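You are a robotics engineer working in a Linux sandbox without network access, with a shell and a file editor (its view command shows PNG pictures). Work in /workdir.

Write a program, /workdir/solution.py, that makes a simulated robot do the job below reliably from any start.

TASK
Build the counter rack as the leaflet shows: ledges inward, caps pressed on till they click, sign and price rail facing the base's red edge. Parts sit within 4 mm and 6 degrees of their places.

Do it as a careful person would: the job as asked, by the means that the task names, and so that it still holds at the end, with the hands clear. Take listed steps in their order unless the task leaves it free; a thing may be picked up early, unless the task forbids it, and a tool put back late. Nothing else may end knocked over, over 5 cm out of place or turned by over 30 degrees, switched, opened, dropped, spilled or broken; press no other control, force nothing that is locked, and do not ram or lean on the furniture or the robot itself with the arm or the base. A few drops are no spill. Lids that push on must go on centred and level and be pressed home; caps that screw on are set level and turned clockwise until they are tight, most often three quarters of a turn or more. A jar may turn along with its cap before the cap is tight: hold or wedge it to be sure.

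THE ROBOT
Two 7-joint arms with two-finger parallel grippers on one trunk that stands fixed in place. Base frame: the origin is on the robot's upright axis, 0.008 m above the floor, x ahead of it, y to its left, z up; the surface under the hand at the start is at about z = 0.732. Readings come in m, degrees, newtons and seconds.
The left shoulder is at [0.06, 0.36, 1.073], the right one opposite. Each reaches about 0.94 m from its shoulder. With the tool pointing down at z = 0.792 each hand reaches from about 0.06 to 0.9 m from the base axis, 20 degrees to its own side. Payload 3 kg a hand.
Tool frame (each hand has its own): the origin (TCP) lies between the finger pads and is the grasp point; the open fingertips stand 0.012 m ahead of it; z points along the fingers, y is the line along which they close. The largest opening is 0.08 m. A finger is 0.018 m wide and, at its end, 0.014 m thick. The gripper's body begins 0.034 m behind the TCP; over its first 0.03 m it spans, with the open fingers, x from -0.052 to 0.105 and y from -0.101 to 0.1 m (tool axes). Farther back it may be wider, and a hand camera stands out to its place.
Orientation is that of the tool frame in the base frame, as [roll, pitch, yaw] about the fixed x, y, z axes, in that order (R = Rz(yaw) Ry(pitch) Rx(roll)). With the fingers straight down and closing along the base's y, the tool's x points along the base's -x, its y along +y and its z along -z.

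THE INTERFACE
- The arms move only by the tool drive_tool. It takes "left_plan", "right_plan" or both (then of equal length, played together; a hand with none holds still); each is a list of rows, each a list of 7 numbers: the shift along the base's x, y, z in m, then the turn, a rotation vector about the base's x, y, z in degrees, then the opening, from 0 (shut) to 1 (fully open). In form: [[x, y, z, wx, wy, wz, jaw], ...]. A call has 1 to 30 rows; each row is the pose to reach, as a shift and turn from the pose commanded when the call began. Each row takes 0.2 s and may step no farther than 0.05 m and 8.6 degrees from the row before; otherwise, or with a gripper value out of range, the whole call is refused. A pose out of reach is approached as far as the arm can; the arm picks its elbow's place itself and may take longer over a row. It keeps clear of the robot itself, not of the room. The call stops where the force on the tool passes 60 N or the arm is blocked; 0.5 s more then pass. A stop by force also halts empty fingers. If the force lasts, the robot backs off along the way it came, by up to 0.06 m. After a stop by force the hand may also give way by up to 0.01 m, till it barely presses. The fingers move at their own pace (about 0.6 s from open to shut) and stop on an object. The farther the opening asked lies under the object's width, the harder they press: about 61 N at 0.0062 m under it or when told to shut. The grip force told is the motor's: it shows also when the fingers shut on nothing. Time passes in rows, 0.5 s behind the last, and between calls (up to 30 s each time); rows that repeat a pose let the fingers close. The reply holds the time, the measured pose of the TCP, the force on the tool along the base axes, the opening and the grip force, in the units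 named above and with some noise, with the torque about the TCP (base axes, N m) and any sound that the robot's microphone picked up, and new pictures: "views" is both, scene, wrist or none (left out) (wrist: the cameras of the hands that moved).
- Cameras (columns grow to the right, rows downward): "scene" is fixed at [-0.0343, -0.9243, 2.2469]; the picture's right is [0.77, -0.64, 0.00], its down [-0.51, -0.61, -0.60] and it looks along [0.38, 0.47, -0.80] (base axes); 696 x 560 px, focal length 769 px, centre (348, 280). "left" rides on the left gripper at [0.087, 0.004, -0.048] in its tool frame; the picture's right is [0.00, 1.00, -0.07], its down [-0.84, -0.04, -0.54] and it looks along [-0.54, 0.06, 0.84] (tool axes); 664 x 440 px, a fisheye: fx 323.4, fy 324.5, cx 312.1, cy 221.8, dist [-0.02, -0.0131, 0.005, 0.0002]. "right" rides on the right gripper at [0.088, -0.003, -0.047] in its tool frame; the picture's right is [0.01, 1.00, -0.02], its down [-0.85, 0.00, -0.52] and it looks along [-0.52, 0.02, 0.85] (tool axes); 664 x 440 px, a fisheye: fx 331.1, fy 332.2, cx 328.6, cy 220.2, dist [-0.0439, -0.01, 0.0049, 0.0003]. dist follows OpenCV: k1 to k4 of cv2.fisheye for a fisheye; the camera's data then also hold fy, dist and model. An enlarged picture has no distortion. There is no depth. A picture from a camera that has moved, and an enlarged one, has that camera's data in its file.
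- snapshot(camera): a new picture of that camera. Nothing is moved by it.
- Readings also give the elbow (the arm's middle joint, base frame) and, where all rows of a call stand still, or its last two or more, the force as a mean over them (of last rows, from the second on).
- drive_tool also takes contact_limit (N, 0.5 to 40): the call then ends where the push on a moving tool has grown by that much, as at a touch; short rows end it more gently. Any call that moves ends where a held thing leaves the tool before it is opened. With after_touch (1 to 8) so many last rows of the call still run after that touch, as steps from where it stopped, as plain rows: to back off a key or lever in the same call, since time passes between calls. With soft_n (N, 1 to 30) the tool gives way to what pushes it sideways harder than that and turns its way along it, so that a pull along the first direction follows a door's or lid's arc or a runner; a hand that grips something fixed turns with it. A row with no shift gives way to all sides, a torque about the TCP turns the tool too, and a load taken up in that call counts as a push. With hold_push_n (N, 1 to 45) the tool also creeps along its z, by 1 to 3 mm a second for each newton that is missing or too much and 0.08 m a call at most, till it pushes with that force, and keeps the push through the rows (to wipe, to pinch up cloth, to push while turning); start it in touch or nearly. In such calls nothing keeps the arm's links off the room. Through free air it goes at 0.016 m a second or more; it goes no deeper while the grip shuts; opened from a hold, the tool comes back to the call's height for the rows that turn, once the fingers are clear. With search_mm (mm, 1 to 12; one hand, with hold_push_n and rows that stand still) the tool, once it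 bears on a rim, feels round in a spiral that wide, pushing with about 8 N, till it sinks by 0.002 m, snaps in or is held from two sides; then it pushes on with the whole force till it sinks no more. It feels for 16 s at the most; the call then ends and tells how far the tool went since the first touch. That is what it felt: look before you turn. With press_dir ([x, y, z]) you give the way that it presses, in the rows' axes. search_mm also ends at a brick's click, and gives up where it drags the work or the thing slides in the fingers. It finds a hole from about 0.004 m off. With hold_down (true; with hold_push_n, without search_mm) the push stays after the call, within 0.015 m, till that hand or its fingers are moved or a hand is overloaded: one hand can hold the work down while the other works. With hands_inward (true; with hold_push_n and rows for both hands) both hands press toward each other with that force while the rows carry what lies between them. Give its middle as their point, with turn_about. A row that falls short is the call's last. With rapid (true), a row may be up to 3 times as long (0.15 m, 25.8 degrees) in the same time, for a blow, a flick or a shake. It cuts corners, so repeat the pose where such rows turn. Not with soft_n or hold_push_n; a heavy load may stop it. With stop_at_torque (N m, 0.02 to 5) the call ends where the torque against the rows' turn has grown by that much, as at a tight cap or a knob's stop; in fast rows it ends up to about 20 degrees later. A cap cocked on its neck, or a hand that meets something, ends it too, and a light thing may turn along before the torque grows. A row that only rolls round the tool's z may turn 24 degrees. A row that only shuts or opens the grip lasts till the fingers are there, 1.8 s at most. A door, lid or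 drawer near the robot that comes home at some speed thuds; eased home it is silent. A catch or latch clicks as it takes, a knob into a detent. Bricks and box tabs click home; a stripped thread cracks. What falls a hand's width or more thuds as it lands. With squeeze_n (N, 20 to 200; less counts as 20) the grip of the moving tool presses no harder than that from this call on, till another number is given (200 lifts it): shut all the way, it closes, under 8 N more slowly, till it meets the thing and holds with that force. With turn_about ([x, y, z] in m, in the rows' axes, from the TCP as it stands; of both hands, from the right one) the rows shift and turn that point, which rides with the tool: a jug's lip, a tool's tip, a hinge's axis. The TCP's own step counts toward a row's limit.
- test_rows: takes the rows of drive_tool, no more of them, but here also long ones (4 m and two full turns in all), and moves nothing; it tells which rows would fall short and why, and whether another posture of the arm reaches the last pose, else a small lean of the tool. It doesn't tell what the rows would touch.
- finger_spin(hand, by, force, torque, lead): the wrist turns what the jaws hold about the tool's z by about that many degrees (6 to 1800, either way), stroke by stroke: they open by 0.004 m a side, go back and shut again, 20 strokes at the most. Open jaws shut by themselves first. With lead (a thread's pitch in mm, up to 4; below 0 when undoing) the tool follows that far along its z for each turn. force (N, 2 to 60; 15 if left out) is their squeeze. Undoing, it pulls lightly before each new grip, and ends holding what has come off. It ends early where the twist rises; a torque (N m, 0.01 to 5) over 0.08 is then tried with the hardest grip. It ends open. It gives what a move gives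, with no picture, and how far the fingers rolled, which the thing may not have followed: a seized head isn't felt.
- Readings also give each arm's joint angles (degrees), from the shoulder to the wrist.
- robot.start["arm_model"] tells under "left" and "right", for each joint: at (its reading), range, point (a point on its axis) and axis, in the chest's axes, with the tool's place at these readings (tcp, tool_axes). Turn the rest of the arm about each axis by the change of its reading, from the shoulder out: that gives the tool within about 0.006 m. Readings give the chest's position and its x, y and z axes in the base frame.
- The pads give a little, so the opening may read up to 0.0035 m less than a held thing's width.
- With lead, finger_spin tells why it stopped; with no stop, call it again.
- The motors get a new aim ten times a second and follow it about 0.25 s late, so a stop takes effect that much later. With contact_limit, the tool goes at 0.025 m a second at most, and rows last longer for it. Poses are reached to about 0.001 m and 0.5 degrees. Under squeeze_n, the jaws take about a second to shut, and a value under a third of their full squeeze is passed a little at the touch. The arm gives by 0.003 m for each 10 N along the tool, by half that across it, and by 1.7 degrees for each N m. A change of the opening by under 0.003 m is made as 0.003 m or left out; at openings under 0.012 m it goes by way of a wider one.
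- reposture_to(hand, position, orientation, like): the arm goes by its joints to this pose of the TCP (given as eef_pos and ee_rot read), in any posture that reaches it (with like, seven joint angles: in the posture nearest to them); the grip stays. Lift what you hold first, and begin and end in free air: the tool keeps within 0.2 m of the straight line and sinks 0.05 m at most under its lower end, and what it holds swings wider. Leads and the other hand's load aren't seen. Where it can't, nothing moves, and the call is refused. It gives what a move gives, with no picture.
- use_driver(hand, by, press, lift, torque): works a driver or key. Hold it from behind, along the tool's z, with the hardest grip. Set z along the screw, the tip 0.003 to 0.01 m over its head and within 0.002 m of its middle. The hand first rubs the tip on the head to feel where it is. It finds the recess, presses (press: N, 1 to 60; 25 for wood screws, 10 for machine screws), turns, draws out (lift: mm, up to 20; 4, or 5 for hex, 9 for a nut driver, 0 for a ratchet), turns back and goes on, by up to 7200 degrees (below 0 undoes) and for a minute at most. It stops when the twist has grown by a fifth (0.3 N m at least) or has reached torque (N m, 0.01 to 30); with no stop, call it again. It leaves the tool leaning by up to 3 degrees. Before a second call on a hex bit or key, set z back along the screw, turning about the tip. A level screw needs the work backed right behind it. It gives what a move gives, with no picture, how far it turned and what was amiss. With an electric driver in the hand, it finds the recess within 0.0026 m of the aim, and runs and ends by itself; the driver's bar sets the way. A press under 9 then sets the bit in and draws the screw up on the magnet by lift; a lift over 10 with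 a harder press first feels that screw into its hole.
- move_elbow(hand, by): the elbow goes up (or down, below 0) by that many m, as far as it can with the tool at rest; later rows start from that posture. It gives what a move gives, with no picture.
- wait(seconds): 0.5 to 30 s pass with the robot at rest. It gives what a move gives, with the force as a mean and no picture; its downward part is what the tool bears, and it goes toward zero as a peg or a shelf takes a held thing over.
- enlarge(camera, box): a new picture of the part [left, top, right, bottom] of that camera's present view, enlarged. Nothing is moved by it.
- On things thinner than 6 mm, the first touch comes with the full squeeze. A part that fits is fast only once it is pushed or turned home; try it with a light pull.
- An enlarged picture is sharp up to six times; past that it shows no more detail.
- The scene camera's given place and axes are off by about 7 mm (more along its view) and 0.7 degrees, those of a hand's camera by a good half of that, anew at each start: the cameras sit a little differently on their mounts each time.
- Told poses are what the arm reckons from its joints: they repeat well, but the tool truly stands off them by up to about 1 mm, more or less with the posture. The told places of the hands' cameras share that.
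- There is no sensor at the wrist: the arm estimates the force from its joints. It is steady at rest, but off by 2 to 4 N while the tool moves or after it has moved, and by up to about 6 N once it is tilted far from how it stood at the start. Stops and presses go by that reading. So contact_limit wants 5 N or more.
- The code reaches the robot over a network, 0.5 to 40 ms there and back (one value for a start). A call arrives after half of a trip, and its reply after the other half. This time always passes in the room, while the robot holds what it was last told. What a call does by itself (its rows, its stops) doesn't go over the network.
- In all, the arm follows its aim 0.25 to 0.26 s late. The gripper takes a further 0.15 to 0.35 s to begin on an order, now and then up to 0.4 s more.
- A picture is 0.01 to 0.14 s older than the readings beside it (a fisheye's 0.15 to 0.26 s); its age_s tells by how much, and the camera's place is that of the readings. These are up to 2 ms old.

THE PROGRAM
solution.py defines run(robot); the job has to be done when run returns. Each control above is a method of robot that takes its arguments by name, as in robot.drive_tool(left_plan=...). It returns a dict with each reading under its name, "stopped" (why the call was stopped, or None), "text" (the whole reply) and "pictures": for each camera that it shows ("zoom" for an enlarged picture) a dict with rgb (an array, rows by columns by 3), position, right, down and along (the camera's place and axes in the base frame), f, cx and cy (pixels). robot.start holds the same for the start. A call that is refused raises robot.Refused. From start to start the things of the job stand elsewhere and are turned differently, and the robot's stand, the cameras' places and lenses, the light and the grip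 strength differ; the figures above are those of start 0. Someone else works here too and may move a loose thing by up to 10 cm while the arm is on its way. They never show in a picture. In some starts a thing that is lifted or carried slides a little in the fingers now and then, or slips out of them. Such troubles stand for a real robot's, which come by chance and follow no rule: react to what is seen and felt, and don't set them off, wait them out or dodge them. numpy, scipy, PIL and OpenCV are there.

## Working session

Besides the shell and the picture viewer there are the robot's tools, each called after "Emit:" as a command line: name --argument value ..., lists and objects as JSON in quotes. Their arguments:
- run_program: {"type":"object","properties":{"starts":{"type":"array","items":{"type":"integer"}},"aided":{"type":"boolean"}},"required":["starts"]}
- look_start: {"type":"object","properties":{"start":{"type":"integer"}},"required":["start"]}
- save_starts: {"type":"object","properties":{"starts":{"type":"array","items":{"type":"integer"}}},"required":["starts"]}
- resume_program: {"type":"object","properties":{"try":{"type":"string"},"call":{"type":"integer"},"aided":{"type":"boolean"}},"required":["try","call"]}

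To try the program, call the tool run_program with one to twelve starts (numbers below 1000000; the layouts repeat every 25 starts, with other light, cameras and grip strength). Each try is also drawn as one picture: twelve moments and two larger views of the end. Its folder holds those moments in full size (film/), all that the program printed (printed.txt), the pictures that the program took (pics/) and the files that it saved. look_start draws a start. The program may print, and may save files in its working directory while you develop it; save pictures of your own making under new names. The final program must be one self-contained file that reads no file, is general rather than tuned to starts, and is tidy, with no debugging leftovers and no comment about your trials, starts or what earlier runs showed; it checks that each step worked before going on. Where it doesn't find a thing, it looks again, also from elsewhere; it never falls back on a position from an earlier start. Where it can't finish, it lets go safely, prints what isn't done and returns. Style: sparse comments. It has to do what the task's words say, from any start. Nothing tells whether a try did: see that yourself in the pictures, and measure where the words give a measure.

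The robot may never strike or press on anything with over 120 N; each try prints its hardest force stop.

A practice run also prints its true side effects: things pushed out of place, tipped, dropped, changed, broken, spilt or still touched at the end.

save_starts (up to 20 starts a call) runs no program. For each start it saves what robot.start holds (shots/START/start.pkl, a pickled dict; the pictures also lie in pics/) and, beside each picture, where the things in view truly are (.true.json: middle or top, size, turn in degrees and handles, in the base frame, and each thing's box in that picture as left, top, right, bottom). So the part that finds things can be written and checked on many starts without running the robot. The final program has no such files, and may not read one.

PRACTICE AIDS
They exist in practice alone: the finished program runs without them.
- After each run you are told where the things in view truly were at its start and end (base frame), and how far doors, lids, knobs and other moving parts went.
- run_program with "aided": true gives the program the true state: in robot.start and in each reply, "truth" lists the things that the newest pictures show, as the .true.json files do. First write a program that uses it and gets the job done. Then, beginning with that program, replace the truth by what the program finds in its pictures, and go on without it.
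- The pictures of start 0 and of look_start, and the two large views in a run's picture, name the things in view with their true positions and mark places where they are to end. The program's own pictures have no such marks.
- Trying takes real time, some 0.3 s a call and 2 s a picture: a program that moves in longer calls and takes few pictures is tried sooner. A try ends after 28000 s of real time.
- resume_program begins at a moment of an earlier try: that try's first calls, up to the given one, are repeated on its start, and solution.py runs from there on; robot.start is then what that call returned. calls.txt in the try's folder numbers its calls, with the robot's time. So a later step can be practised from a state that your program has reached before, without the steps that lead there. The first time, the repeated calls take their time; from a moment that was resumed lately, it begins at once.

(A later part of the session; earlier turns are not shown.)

View /workdir/pics/m1.png

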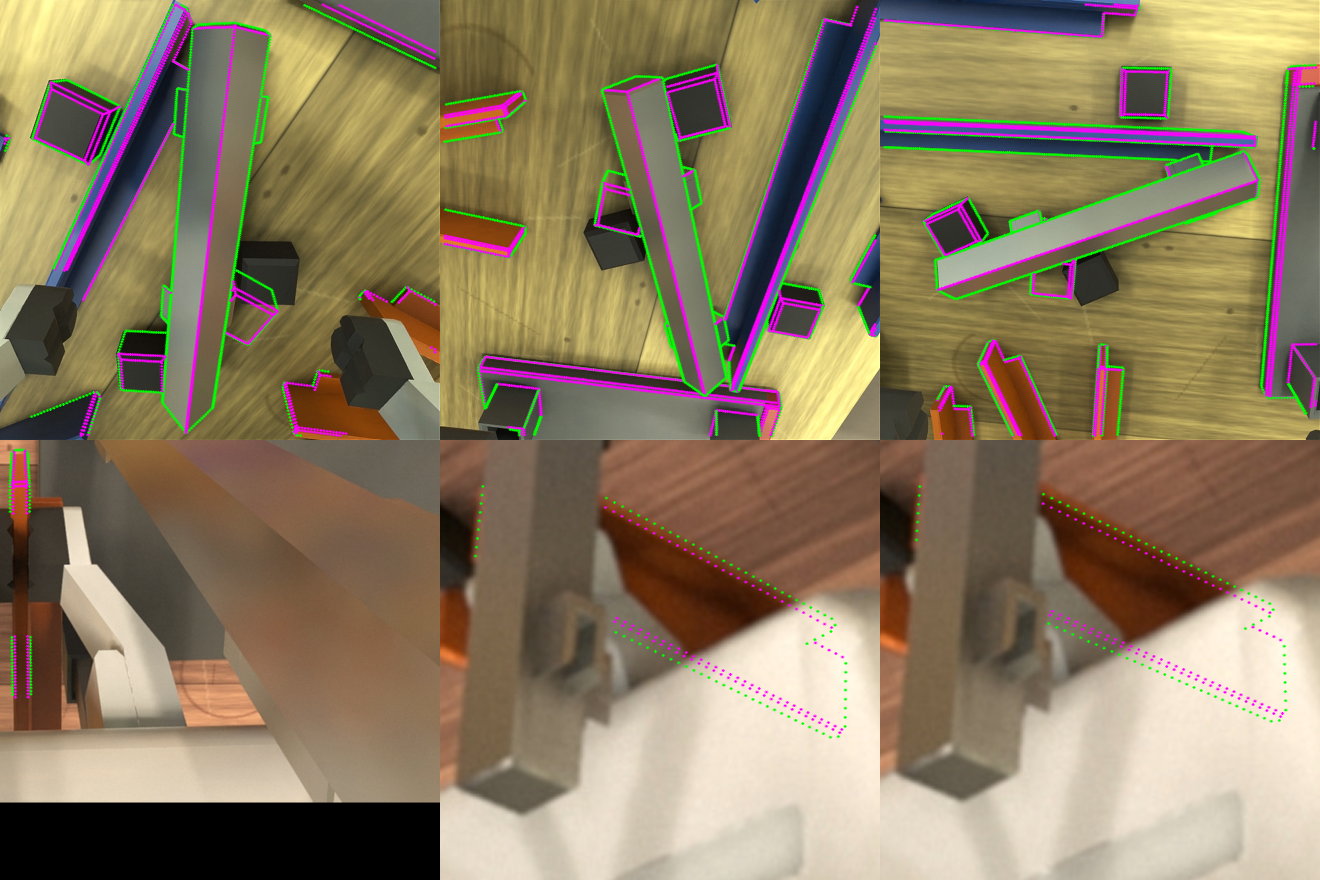

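```bash
cd /workdir && wc -l src/*.py dev/* && cat mk.sh
```

```text
   216 src/a_core.py
   350 src/b_fit.py
   191 src/c_find.py
   109 src/c_fine.py
   138 src/c_hunt.py
   253 src/d_arm.py
   265 src/e_plan.py
   115 src/f_rack.py
   247 src/g_cell.py
   255 src/h_handle.py
   264 src/j_job.py
     1 dev/alldry.sh
    65 dev/debug.py
    60 dev/dry.py
    18 dev/e1.py
    30 dev/e2.py
    21 dev/e3.py
    31 dev/e4.py
    18 dev/e5.py
    15 dev/e6.py
     6 dev/ed.py
    47 dev/explib.py
    16 dev/lib.py
     8 dev/m0.py
    22 dev/m1.py
    32 dev/m2.py
    41 dev/m3.py
    70 dev/meas.py
     1 dev/mount1.pkl
     3 dev/p.sh
     2 dev/s.sh
    13 dev/show.py
     9 dev/t.py
    22 dev/t2.py
    26 dev/t_cal.py
    10 dev/tilt.py
     7 dev/tr.py
  2997 total
cat src/*.py dev/debug.py > solution.py && python3 -c "import solution"
```

```bash
cd /workdir && cat src/a_core.py src/b_fit.py
```

```text
"""Builds the counter rack: posts, two tiers of beams and boards, caps, price rail and sign."""
import contextlib
import functools
import itertools
import re
from collections import defaultdict, namedtuple

import cv2
import numpy as np
from numpy.linalg import inv
from scipy import ndimage
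from scipy.optimize import linear_sum_assignment
from scipy.sparse.csgraph import dijkstra
from scipy.spatial import ConvexHull, KDTree
from scipy.spatial.transform import Rotation

MM = 1e-3
HANDS = ("left", "right")
EX, EY, EZ = np.eye(3)


class Trouble(Exception):
    """A step did not work."""


# ---------------------------------------------------------------- poses

def pose(rot=None, at=(0, 0, 0)):
    T = np.eye(4)
    if rot is not None:
        T[:3, :3] = rot
    T[:3, 3] = at
    return T


def shift(x=0.0, y=0.0, z=0.0):
    return pose(at=(x, y, z))


def turn(axis, degrees):
    return pose(Rotation.from_rotvec(np.asarray(axis) * np.radians(degrees)).as_matrix())


def twist(v):
    """Pose from a shift (m) and a rotation vector (rad)."""
    return pose(cv2.Rodrigues(np.array(v[3:6], float))[0], v[:3])


def apply(T, points):
    return np.asarray(points) @ T[:3, :3].T + T[:3, 3]


def rotvec(R):
    return Rotation.from_matrix(R).as_rotvec()


def apart(A, B):
    """Distance (m) and angle (degrees) between two poses."""
    cos = (np.trace(A[:3, :3].T @ B[:3, :3]) - 1) / 2
    return np.linalg.norm(A[:3, 3] - B[:3, 3]), np.degrees(np.arccos(np.clip(cos, -1, 1)))


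def yaw_of(T):
    return np.degrees(np.arctan2(T[1, 0], T[0, 0]))


def tilt_of(T):
    return np.degrees(np.arccos(np.clip(T[2, 2], -1, 1)))


def upright(x, y, z, yaw):
    return shift(x, y, z) @ turn(EZ, yaw)


def raised(T, by):
    return shift(z=by) @ T


def wrap(angle, period=360):
    return (angle + period / 2) % period - period / 2


def first(items):
    return items[0]


def unit(v):
    return v / np.maximum(np.linalg.norm(v, axis=-1, keepdims=True), 1e-12)


# ---------------------------------------------------------------- cameras

def sample(image, uv):
    """Bilinear lookup of any array of pixel positions."""
    flat = np.asarray(uv, np.float32).reshape(-1, 2)
    n = len(flat)
    flat = np.concatenate([flat, np.zeros((1024 - n % 1024, 2), np.float32)]).reshape(-1, 1024, 2)
    out = cv2.remap(image, flat, None, cv2.INTER_LINEAR, borderMode=cv2.BORDER_REPLICATE)
    return out.reshape((-1,) + image.shape[2:])[:n].reshape(uv.shape[:-1] + image.shape[2:])


class View:
    """A picture with its camera, and the state of the hand that carried the camera."""

    def __init__(self, picture, hand=None, tool=None, width=0.08, screws=np.zeros((7, 6))):
        self.rgb = np.ascontiguousarray(picture["rgb"])
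        axes = np.stack([picture[k] for k in ("right", "down", "along")], axis=1)
        u, _, vt = np.linalg.svd(axes)
        self.told = pose(u @ vt, picture["position"])
        self.f = np.array([picture["f"], picture.get("fy", picture["f"])])
        self.c = np.array([picture["cx"], picture["cy"]]) - 0.25
        self.dist = picture["dist"] if picture.get("model") == "fisheye" else None
        self.size = np.array(self.rgb.shape[1::-1])
        self.hand, self.tool, self.width, self.screws = hand, tool, width, screws
        self.cache, self.blockers = {}, []
        self.correct(np.eye(4))

    def correct(self, mount, offsets=np.zeros(7)):
        self.pose = twist(offsets @ self.screws) @ self.told @ mount
        self.eye = self.pose[:3, 3]

    def project(self, points):
        p = (np.asarray(points) - self.eye) @ self.pose[:3, :3]
        if self.dist is None:
            return p[..., :2] / np.maximum(p[..., 2:], 1e-4) * self.f + self.c
        r = np.maximum(np.linalg.norm(p[..., :2], axis=-1, keepdims=True), 1e-9)
        return p[..., :2] / r * self._bend(np.arctan2(r, p[..., 2:])) * self.f + self.c

    def _bend(self, angle):
        return angle * np.polyval([*self.dist[::-1], 1], np.minimum(angle, 1.5) ** 2)

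    def rays(self, uv):
        q = (np.asarray(uv, float) - self.c) / self.f
        if self.dist is not None:
            r = np.maximum(np.linalg.norm(q, axis=-1, keepdims=True), 1e-9)
            angles = np.linspace(0, 1.4, 1400)
            q = q / r * np.tan(np.interp(r, self._bend(angles), angles))
        return unit(np.concatenate([q, np.ones_like(q[..., :1])], axis=-1)) @ self.pose[:3, :3].T

    def on_level(self, uv, z):
        d = self.rays(uv)
        return self.eye + d * (z - self.eye[2]) / np.minimum(d[..., 2:], -1e-3)

    def inside(self, uv, margin=3):
        ok = np.all((uv > margin) & (uv < self.size - 1 - margin), axis=-1)
        if self.dist is not None:
            ok &= np.linalg.norm((uv - self.c) / self.f, axis=-1) < 0.95
        return ok


class Chart:
    """A level grid, x along its rows and y along its columns, to lay pictures out on."""

    def __init__(self, low, high, step):
        self.low, self.step = np.array(low[:2], float), step
        self.shape = tuple(np.ceil((np.array(high[:2]) - self.low) / step).astype(int))
        self.xy = self.place(np.stack(np.indices(self.shape)[::-1], axis=-1))

    def place(self, uv):
        return self.low + np.asarray(uv)[..., ::-1] * self.step

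    def pixel(self, xy):
        return ((np.asarray(xy)[..., :2] - self.low) / self.step)[..., ::-1]

    def draw(self, view, z, image=None):
        """The picture as if all it shows lay at height z, and where it is valid."""
        lens = np.array([[view.f[0], 0, view.c[0]], [0, view.f[1], view.c[1]], [0, 0, 1]])
        H = lens @ view.pose[:3, :3].T @ np.column_stack([self.step * EY, self.step * EX, (*self.low, z) - view.eye])

        def warp(image, H):
            return cv2.warpPerspective(image, H, self.shape[::-1], flags=cv2.INTER_LINEAR | cv2.WARP_INVERSE_MAP)

        valid = warp(clear_part(view), np.diag([0.25, 0.25, 1]) @ H) == 255
        valid &= np.arange(self.shape[0])[:, None] * H[2, 1] + H[2, 2] > -np.arange(self.shape[1]) * H[2, 0]
        return warp(view.rgb if image is None else image, H), valid


def behind_hand(view, points):
    """Which points the camera's own gripper hides."""
    if view.tool is None:
        return np.zeros(points.shape[:-1], bool)
    to_tool = inv(view.tool)
    eye = apply(to_tool, view.eye)
    d = (apply(to_tool, points) - eye).astype(np.float32)
    d[np.abs(d) < 1e-7] = 1e-7
    w = view.width / 2
    boxes = [((-0.03, -0.105, -0.1), (0.023, 0.105, -0.033))]
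    for side in (-1, 1):
        boxes.append(((-0.0105, side * (w - 0.0015), -0.012), (0.0105, side * (w + 0.017), 0.0135)))
        boxes.append(((-0.013, side * (w + 0.004), -0.04), (0.013, side * (w + 0.03), -0.004)))
    hidden = np.zeros(points.shape[:-1], bool)
    for a, b in boxes:
        ta, tb = np.float32(a - eye) / d, np.float32(b - eye) / d
        enter, leave = np.minimum(ta, tb).max(-1), np.maximum(ta, tb).min(-1)
        hidden |= (enter < leave) & (enter < 1) & (leave > 0)
    return hidden


def clear_part(view):
    """Where the gripper leaves the picture free, at a quarter of its size."""
    if "clear" not in view.cache:
        uv = 4 * np.stack(np.indices(view.size[::-1] // 4)[::-1], axis=-1)
        clear = view.inside(uv, 0) & ~behind_hand(view, view.eye + view.rays(uv))
        view.cache["clear"] = clear.astype(np.uint8) * 255
    return view.cache["clear"]


def log_colour(rgb):
    """Redness, blueness and brightness, each as a logarithm."""
    r, g, b = np.moveaxis(np.log(np.asarray(rgb, np.float32) + 12), -1, 0)
    return np.stack([r - g, b - g, (r + g + b) / 3], axis=-1)


def wood_colour(colours):
    warm = colours[(colours[..., 0] - colours[..., 1] > 0.28) & (colours[..., 0] > 0.02)]
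    return np.median(warm if len(warm) > 100 else colours.reshape(-1, 3), axis=0)


# ---------------------------------------------------------------- shapes

def box(x, y, z, bevel=0.0):
    """Corners of a box; a single number is a half size about zero."""
    spans = np.array([(-k, k) if np.isscalar(k) else k for k in (x, y, z)], float)
    signs = np.array(list(itertools.product((-1, 1), repeat=3)))
    corners = spans.mean(1) + signs * np.abs(spans[:, 1] - spans[:, 0]) / 2
    if not bevel:
        return corners
    return np.concatenate([corners - signs * bevel * (1 - axis) for axis in np.eye(3)])


def prism(outline, span, axis):
    """Corners of an outline drawn out along an axis."""
    return np.concatenate([np.insert(np.array(outline, float), axis, k, axis=1) for k in span])


def drum(radius, span, axis):
    return prism([radius * turn(EZ, angle)[:2, 0] for angle in range(15, 360, 30)], span, axis)


def skin(corners):
    """Points spread over a convex piece's surface."""
    spacing = np.clip(np.median(np.ptp(corners, axis=0)) / 12, 3.5 * MM, 10 * MM)
    points = []
    for triangle in corners[ConvexHull(corners).simplices]:
        n = int(min(np.linalg.norm(np.ptp(triangle, axis=0)) / spacing * 2, 150)) + 1
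        i, j = np.triu_indices(n + 1)
        points.append(np.stack([i, j - i, n - j], axis=1) @ triangle / n)
    points = np.concatenate(points)
    middle, size = corners.mean(0), np.ptp(corners, axis=0)
    points = points[np.argsort(-(((points - middle) / size) ** 4).sum(1))]
    return points[np.unique(np.floor((points - middle) / spacing), axis=0, return_index=True)[1]]


class Kind:
    """Convex pieces, given in mm. The first piece has the tint and is the one searched for."""

    def __init__(self, name, pieces, tint=None, turns=(0,), print_at=None):
        self.name, self.pieces, self.tint, self.print_at = name, [piece * MM for piece in pieces], tint, print_at
        self.symmetries = [turn(EZ, angle) for angle in turns]
        self.corners = np.concatenate(self.pieces)
        ends, sides, widths, planes, masses, offset = [], [], [], [], [], 0
        for piece in self.pieces:
            hull = ConvexHull(piece)
            planes.append(np.unique(hull.equations.round(7) + 0.0, axis=0))
            masses.append(hull.volume)
            for a, neighbours in enumerate(hull.neighbors):
                for k, b in enumerate(neighbours):
                    normals = hull.equations[[a, b], :3]
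                    if a < b and normals[0] @ normals[1] < 0.999:
                        pair = np.delete(hull.simplices[a], k)
                        rest = piece - piece[pair[0]]
                        away = np.linalg.norm(np.cross(rest, unit(rest[pair[1]])), axis=1)
                        widths.append([away[np.abs(rest @ n) < 1e-6].max() for n in normals])
                        ends.append(offset + pair)
                        sides.append(normals)
            offset += len(piece)
        self.planes = np.concatenate(planes).astype(np.float32)
        self.starts = np.cumsum([0] + [len(p) for p in planes[:-1]])
        self.low, self.high = self.corners.min(0), self.corners.max(0)
        self.centre = np.average([piece.mean(0) for piece in self.pieces], 0, masses)
        self.length = np.eye(3)[np.argmax(np.ptp(self.pieces[0], axis=0))]
        self.radius = np.linalg.norm(self.corners - self.centre, axis=1).max()
        self.skin = np.concatenate([skin(piece) for piece in self.pieces])
        middles, (a, b) = self.corners[np.array(ends)].mean(1), np.swapaxes(sides, 0, 1) * 0.1 * MM
        rooted = self.gaps(middles + a + b) < 0
        real = rooted | (np.minimum(self.gaps(middles + a - b), self.gaps(middles - a + b)) > 0)
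        self.ends, self.sides, self.widths, self.rooted = (np.array(k)[real] for k in (ends, sides, widths, rooted))

    def gaps(self, points):
        """At least how far each point is outside the shape."""
        heights = self.planes[:, :3] @ np.float32(points).T + self.planes[:, 3:]
        return np.min([part.max(0) for part in np.split(heights, self.starts[1:])], axis=0)

    def resting_poses(self):
        """The ways it can lie on a level top, its first piece centred on the origin and drawn out along x."""
        planes = np.unique(ConvexHull(self.corners).equations.round(6) + 0.0, axis=0)
        normals, depths = planes[:, :3], -planes[:, :3] @ self.centre - planes[:, 3]
        length, poses = self.length, []
        for k in np.argsort(normals[:, 2]):
            y = unit(np.cross(-normals[k], length if abs(normals[k] @ length) < 0.7 else np.roll(length, 1)))
            T = pose(np.array([np.cross(y, -normals[k]), y, -normals[k]]))
            tipped = normals[k] + 0.14 * np.vstack([T[:2, :3], -T[:2, :3]])
            if not poses or np.all(np.argmax(tipped @ normals.T / depths, axis=1) == k):
                main = apply(T, self.pieces[0])
                poses.append(shift(*-(main.min(0) + main.max(0))[:2] / 2, -apply(T, self.corners)[:, 2].min()) @ T)
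        return poses

    def hides(self, eye, points, grow=0.0):
        """Which of the points the shape hides from the eye."""
        d = (points - eye).astype(np.float32)
        result = np.zeros(len(d), bool)
        d[d == 0] = 1e-9
        a, b = (self.low - abs(grow) - eye) / d, (self.high + abs(grow) - eye) / d
        near = np.minimum(a, b).max(1) < np.maximum(a, b).min(1)
        if near.any():
            slope = d[near] @ self.planes[:, :3].T
            slope[slope == 0] = 1e-12
            t = np.float32(grow - self.planes[:, :3] @ eye - self.planes[:, 3]) / slope
            enter = np.maximum.reduceat(np.where(slope < 0, t, 0), self.starts, axis=1)
            leave = np.minimum.reduceat(np.where(slope > 0, t, np.inf), self.starts, axis=1)
            result[near] = (enter < np.minimum(leave, 1)).any(1)
        return result


def base_pieces():
    wall = np.array([(half, side * half, z) for side in (-1, 1)
                     for half, z in ((13.3, 12), (13.3, 42), (11.2, 42), (9.25, 39.5), (9.25, 12))])
    return [box((-96, -86.5), 140, (0, 14.3), 1.2), box(95, 140, (0, 12), 1.5),
            *(apply(upright(70 * i, 115 * j, 0, yaw), wall) for i, j in CORNERS for yaw in QUARTERS)]


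def post_pieces():
    pockets = []
    for z in TIERS:
        pockets.append(box((8, 19), 5.3, (z - 3, z)))
        for side in (-1, 1):
            outline = ((5.3, 0), (5.3, 14.5), (4.7, 14.5), (2.8, 11), (2.8, 0))
            pockets.append(prism([(side * y, z + up) for y, up in outline], (8, 19), 0))
    shaft = np.concatenate([box(9, 9, (0, 172.5)), box(7.7, 7.7, (1, 173.8))])
    return [shaft, *pockets, *(apply(turn(EZ, 90), piece) for piece in pockets)]


def beam_pieces(half):
    return [box(half, 2.5, (0, 24), 0.75), box(half - 16, (1.5, 13.5), (0, 2.8))]


def channel_pieces(half):
    return [box(half, 5.8, (13, 16)), box(half, (2.8, 5.8), (0, 13)), box(half, (-5.8, -2.8), (0, 13))]


def hand_pieces(camera):
    """The gripper without its fingers, in the tool's frame, with its camera on a rod."""
    cube = apply(pose(camera[:3, :3], camera[:3, 3] / MM), box(12, 13, (-27, -1)))
    rod = np.concatenate([box(2.2, 6, 2.2) + end for end in ((28, 0, -95), cube.mean(0))])
    return [np.concatenate([box(20, 101, (-35, -34)), box(29, 101, (-106, -95))]), box((-52, -20), 30, (-85, -45.5)),
            cube, rod, drum(47, (-300, -106), 2), box((0, 62), (-62, 0), (-150, -112), 8)]


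CORNERS = ((-1, -1), (1, -1), (1, 1), (-1, 1))
QUARTERS = (0, 90, 180, 270)
TIERS = (48, 138)
BASE = Kind("base", base_pieces(), "red")
POST = Kind("post", post_pieces(), "pale")
LONG = Kind("long beam", beam_pieces(105), "blue")
SHORT = Kind("short beam", beam_pieces(60), "orange")
BOARD = Kind("board", [prism([(i * x, j * y) for i, j in CORNERS for x, y in ((108.5, 54.5), (99.5, 63.5))], (0, 5), 2),
                       box(6, 40, (1, 35), 1)], "brown", (0, 180))
CAP = Kind("cap", [np.concatenate([box(11.6, 11.6, (0, 14.3)), box(9.9, 9.9, (1, 16))])], "black", QUARTERS)
RAIL = Kind("price rail", [box(80, (-5.8, -0.8), (16, 26)), *channel_pieces(80), box(78, (-6, -5.5), (2, 24))],
            "green", print_at=13)
SIGN = Kind("sign", [box(85, 2, (16, 66)), *channel_pieces(70)], "yellow", print_at=41)
LEAFLET = Kind("leaflet", [box((0, 6), 210, (0, 400))])
POST_STAND = Kind("post stand", [box(52, 52, (0, 12))])
POST_CUP = Kind("post stand", [box(14, 14, (-1, 22))])
SIGN_STAND = Kind("sign stand", [box(106, 26, (-18, -10)), box(89, 2.5, (-10, 13))])
# The arm's last links about their common joint, grown a little for the sway of the elbow.
WRIST = Kind("wrist", [np.concatenate([drum(60, (-66, 54), 1), box((0, 88), 48, (-85, 50))])])
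FOREARM = Kind("forearm", [np.concatenate([drum(66, (-66, 136), 1), drum(68, (260, 380), 2), box(40, (0, 122), (0, 150))])])
FINGER = Kind("finger", [prism([(0, 12), (14, 12), (15, -2), (0, -2)], (-9, 9), 0),
                         prism([(0, -2), (15, -2), (25, -20), (25, -36), (0, -36)], (-10.5, 10.5), 0)])


class Thing:
    def __init__(self, kind, at, scale=1.0):
        self.kind, self.pose, self.scale = kind, at, scale
        self.lost, self.taken_from = False, at

    def world(self, points):
        return apply(self.pose, np.asarray(points) * self.scale)

    def local(self, points):
        return apply(inv(self.pose), points) / self.scale

    def hides(self, eye, points, grow=0.0):
        return self.kind.hides(self.local(eye), self.local(points), grow)

    def moved(self, at):
        return Thing(self.kind, at, self.scale)

    def turned(self, axis, degrees):
        """The thing turned about one of its own axes through the middle of its first piece."""
        middle = pose(at=self.kind.pieces[0].mean(0) * self.scale)
        return self.moved(self.pose @ middle @ turn(axis, degrees) @ inv(middle))

    def frame(self, x=0.0, y=0.0, z=0.0, yaw=0.0):
        """A pose on the thing, given in the mm of its kind."""
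        return self.pose @ upright(*np.array([x, y, z]) * MM * self.scale, yaw)

    @property
    def centre(self):
        return self.world(self.kind.centre)

    @property
    def middle(self):
        return self.world(self.kind.pieces[0].mean(0))

    @property
    def radius(self):
        return self.kind.radius * np.max(self.scale)

    @property
    def corners(self):
        return self.world(self.kind.corners)


# ---------------------------------------------------------------- fitting shapes to pictures

def in_sight(view, points, others=(), grow=0.3 * MM):
    seen = view.inside(view.project(points), 6)
    seen[seen] = ~behind_hand(view, points[seen])
    rays = unit(points - view.eye)
    for other in [*others, *view.blockers]:
        toward = other.centre - view.eye
        close = seen & ((rays @ toward) ** 2 > toward @ toward - (other.radius + 2 * grow) ** 2)
        if close.any():
            seen[close] = ~other.hides(view.eye, points[close], grow)
    return seen


class Marks:
    """Points on those edges of a thing that a view should show."""

    def __init__(self, view, thing, others=(), spacing=7, narrowest=0):
        self.view, kind = view, thing.kind
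        eye = thing.local(view.eye)
        a, b = kind.corners[kind.ends.T]
        facing = np.einsum("nkj,nj->nk", kind.sides, unit(eye - (a + b) / 2))
        reach = np.maximum(np.minimum(*(np.linalg.norm(k - eye, axis=1) for k in (a, b))), 0.05)
        pixels = np.linalg.norm(np.cross(b - a, unit(eye - (a + b) / 2)), axis=1) / reach * view.f[0]
        crease = (kind.widths * facing).min(1) / reach * view.f[0] > narrowest
        count = np.where(crease | (facing.prod(1) < 0), np.round(pixels / spacing), 0).astype(int)
        edge = np.repeat(np.arange(len(a)), count)
        part = (np.arange(len(edge)) - np.repeat(np.cumsum(count) - count, count) + 0.5) / count[edge]
        local = a[edge] + (b - a)[edge] * part[:, None]
        points = thing.world(local)
        keep = in_sight(view, points, [other for other in others if other is not thing])
        keep[keep] = ~thing.hides(view.eye, points[keep], -0.05 * MM)
        self.edge, self.part, self.local, points = edge[keep], part[keep], local[keep], points[keep]
        self.uv = view.project(points)
        self.along = unit(view.project(thing.world(self.local + unit(b - a)[self.edge] * 1e-4)) - self.uv)
        self.across = self.along[:, ::-1] * (1, -1)
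        self.depth = np.linalg.norm(points - view.eye, axis=1)
        self.step = ((facing.min(1) < 0) & ~kind.rooted)[self.edge]

    def search(self, reach):
        """Finds up to three likely places of each edge in the picture, with their worth."""
        steps = np.arange(-2 * reach - 2, 2 * reach + 3) / 2
        line = self.uv[:, None] + self.across[:, None] * steps[:, None]
        colours = sum(sample(toned(self.view), line + k * self.along[:, None]) / 400 for k in (-2.1, -0.7, 0.7, 2.1))
        slope = np.linalg.norm(colours[:, 2:] - colours[:, :-2], axis=2)
        before, here, after = slope[:, :-2], slope[:, 1:-1], slope[:, 2:]
        worth = np.where((here > before) & (here >= after), np.maximum(here - 1.5, 0) / (here + 8), 0)
        worth[~self.step] *= 0.5
        fine = (after - before) / np.maximum(2 * (2 * here - before - after), 1e-6)
        offsets = (np.arange(here.shape[1]) + np.clip(fine, -1, 1)) / 2 - reach
        best = np.argsort(-worth * (1 - 0.3 * np.abs(offsets) / reach), axis=1)[:, :3]
        self.worth, self.offsets = (np.take_along_axis(k, best, axis=1) for k in (worth, offsets))
        return self

    def shifts(self, points):
        return ((self.view.project(points) - self.uv) * self.across).sum(1)


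def toned(view):
    """The picture with even grain in darks and lights, in hundredths."""
    if "toned" not in view.cache:
        view.cache["toned"] = np.uint16(cv2.GaussianBlur(2200 * np.sqrt(view.rgb.astype(np.float32) + 10), (0, 0), 0.7))
    return view.cache["toned"]


def settle(marks, shifts, x, spread, widths):
    """Robust Gauss-Newton steps toward the found edges; widths are in pixels, from coarse to fine."""
    worth, offsets = (np.concatenate([getattr(m, k) for m in marks]) for k in ("worth", "offsets"))
    start, base = x.copy(), shifts(x)
    slopes = np.stack([(shifts(x + 1e-5 * d) - base) / 1e-5 for d in np.eye(len(x))], axis=1)
    for width in widths:
        miss = offsets - (base + slopes @ (x - start))[:, None]
        pull = worth ** 2 * np.exp(-0.5 * (miss / width[:, None]) ** 2)
        weight = pull / (pull.sum(1, keepdims=True) + 0.004) * worth / (2.5 * width[:, None]) ** 2
        stiffness = slopes.T @ (slopes * weight.sum(1, keepdims=True)) + np.diag(spread ** -2.0)
        x = x + np.linalg.solve(stiffness, slopes.T @ (weight * miss).sum(1) - x / spread ** 2)
    return x


def fit(views, things, arrange, spread, others=(), slack=4 * MM):
    """Tunes the numbers that `arrange` turns into the things' poses, until their edges match the views."""
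    spread = np.array(spread, float)
    x = np.zeros(len(spread))
    scene = list(dict.fromkeys([*things, *others]))
    for stage in [slack * 0.5 ** k for k in range(6) if slack * 0.5 ** k > 1.2 * MM] + [0.8 * MM, 0.4 * MM]:
        arrange(x)
        pairs = [(t, Marks(v, t, scene, narrowest=4 * (stage < MM))) for v in views for t in things]
        pairs = [(t, m) for t, m in pairs if len(m.uv)]
        if not pairs:
            break
        sizes = [np.maximum(stage * m.view.f[0] / m.depth, 1.6) for _, m in pairs]
        marks = [m.search(int(min(np.median(size) + 2, 60))) for (_, m), size in zip(pairs, sizes)]

        def shifts(x):
            arrange(x)
            return np.concatenate([m.shifts(t.world(m.local)) for t, m in pairs])

        x = settle(marks, shifts, x, spread, [np.concatenate(sizes) * k for k in np.geomspace(0.7, 0.25, 8)])
    arrange(x)


def edges_found(views, things, others=(), within=0.5 * MM):
    """How much of the things' edges the views bear out, and how much they should."""
    total = count = 0
    for view, thing in itertools.product(views, things):
        m = Marks(view, thing, others)
        if m.step.any():
            size = np.maximum(within * view.f[0] / m.depth, 1.0)
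            m.search(int(np.median(size) + 2))
            found = (np.minimum(m.worth / 0.25, 1) * np.exp(-0.5 * (m.offsets / size[:, None]) ** 4)).max(1)
            weight = m.step / np.bincount(m.edge)[m.edge] ** 0.6
            total, count = total + found @ weight, count + weight.sum()
    return total, count


def support(views, things, others=()):
    """How well the views bear out the things' edges (0 to 1)."""
    total, count = edges_found(views, things, others)
    return total / (count + 0.5)


LEVEL = (10, 10, 0, 0, 0, 10)


def fit_together(views, things, freedom, others, slack, about):
    """Fits things as one body and returns its motion; freedom is the likely mm and degrees on the axes of `about`."""
    spread = np.array(freedom) * ([MM] * 3 + [np.radians(1)] * 3)
    free = np.flatnonzero(spread)
    poses = [thing.pose for thing in things]

    def arrange(x):
        motion = about @ twist(x @ np.eye(6)[free]) @ inv(about)
        for thing, T in zip(things, poses):
            thing.pose = motion @ T

    fit(views, things, arrange, spread[free], others, slack)
    return things[0].pose @ inv(poses[0])


def fit_pose(views, thing, freedom=LEVEL, others=(), slack=4 * MM, about=None):
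    fit_together(views, [thing], freedom, others, slack, pose(at=thing.centre) if about is None else about)
```

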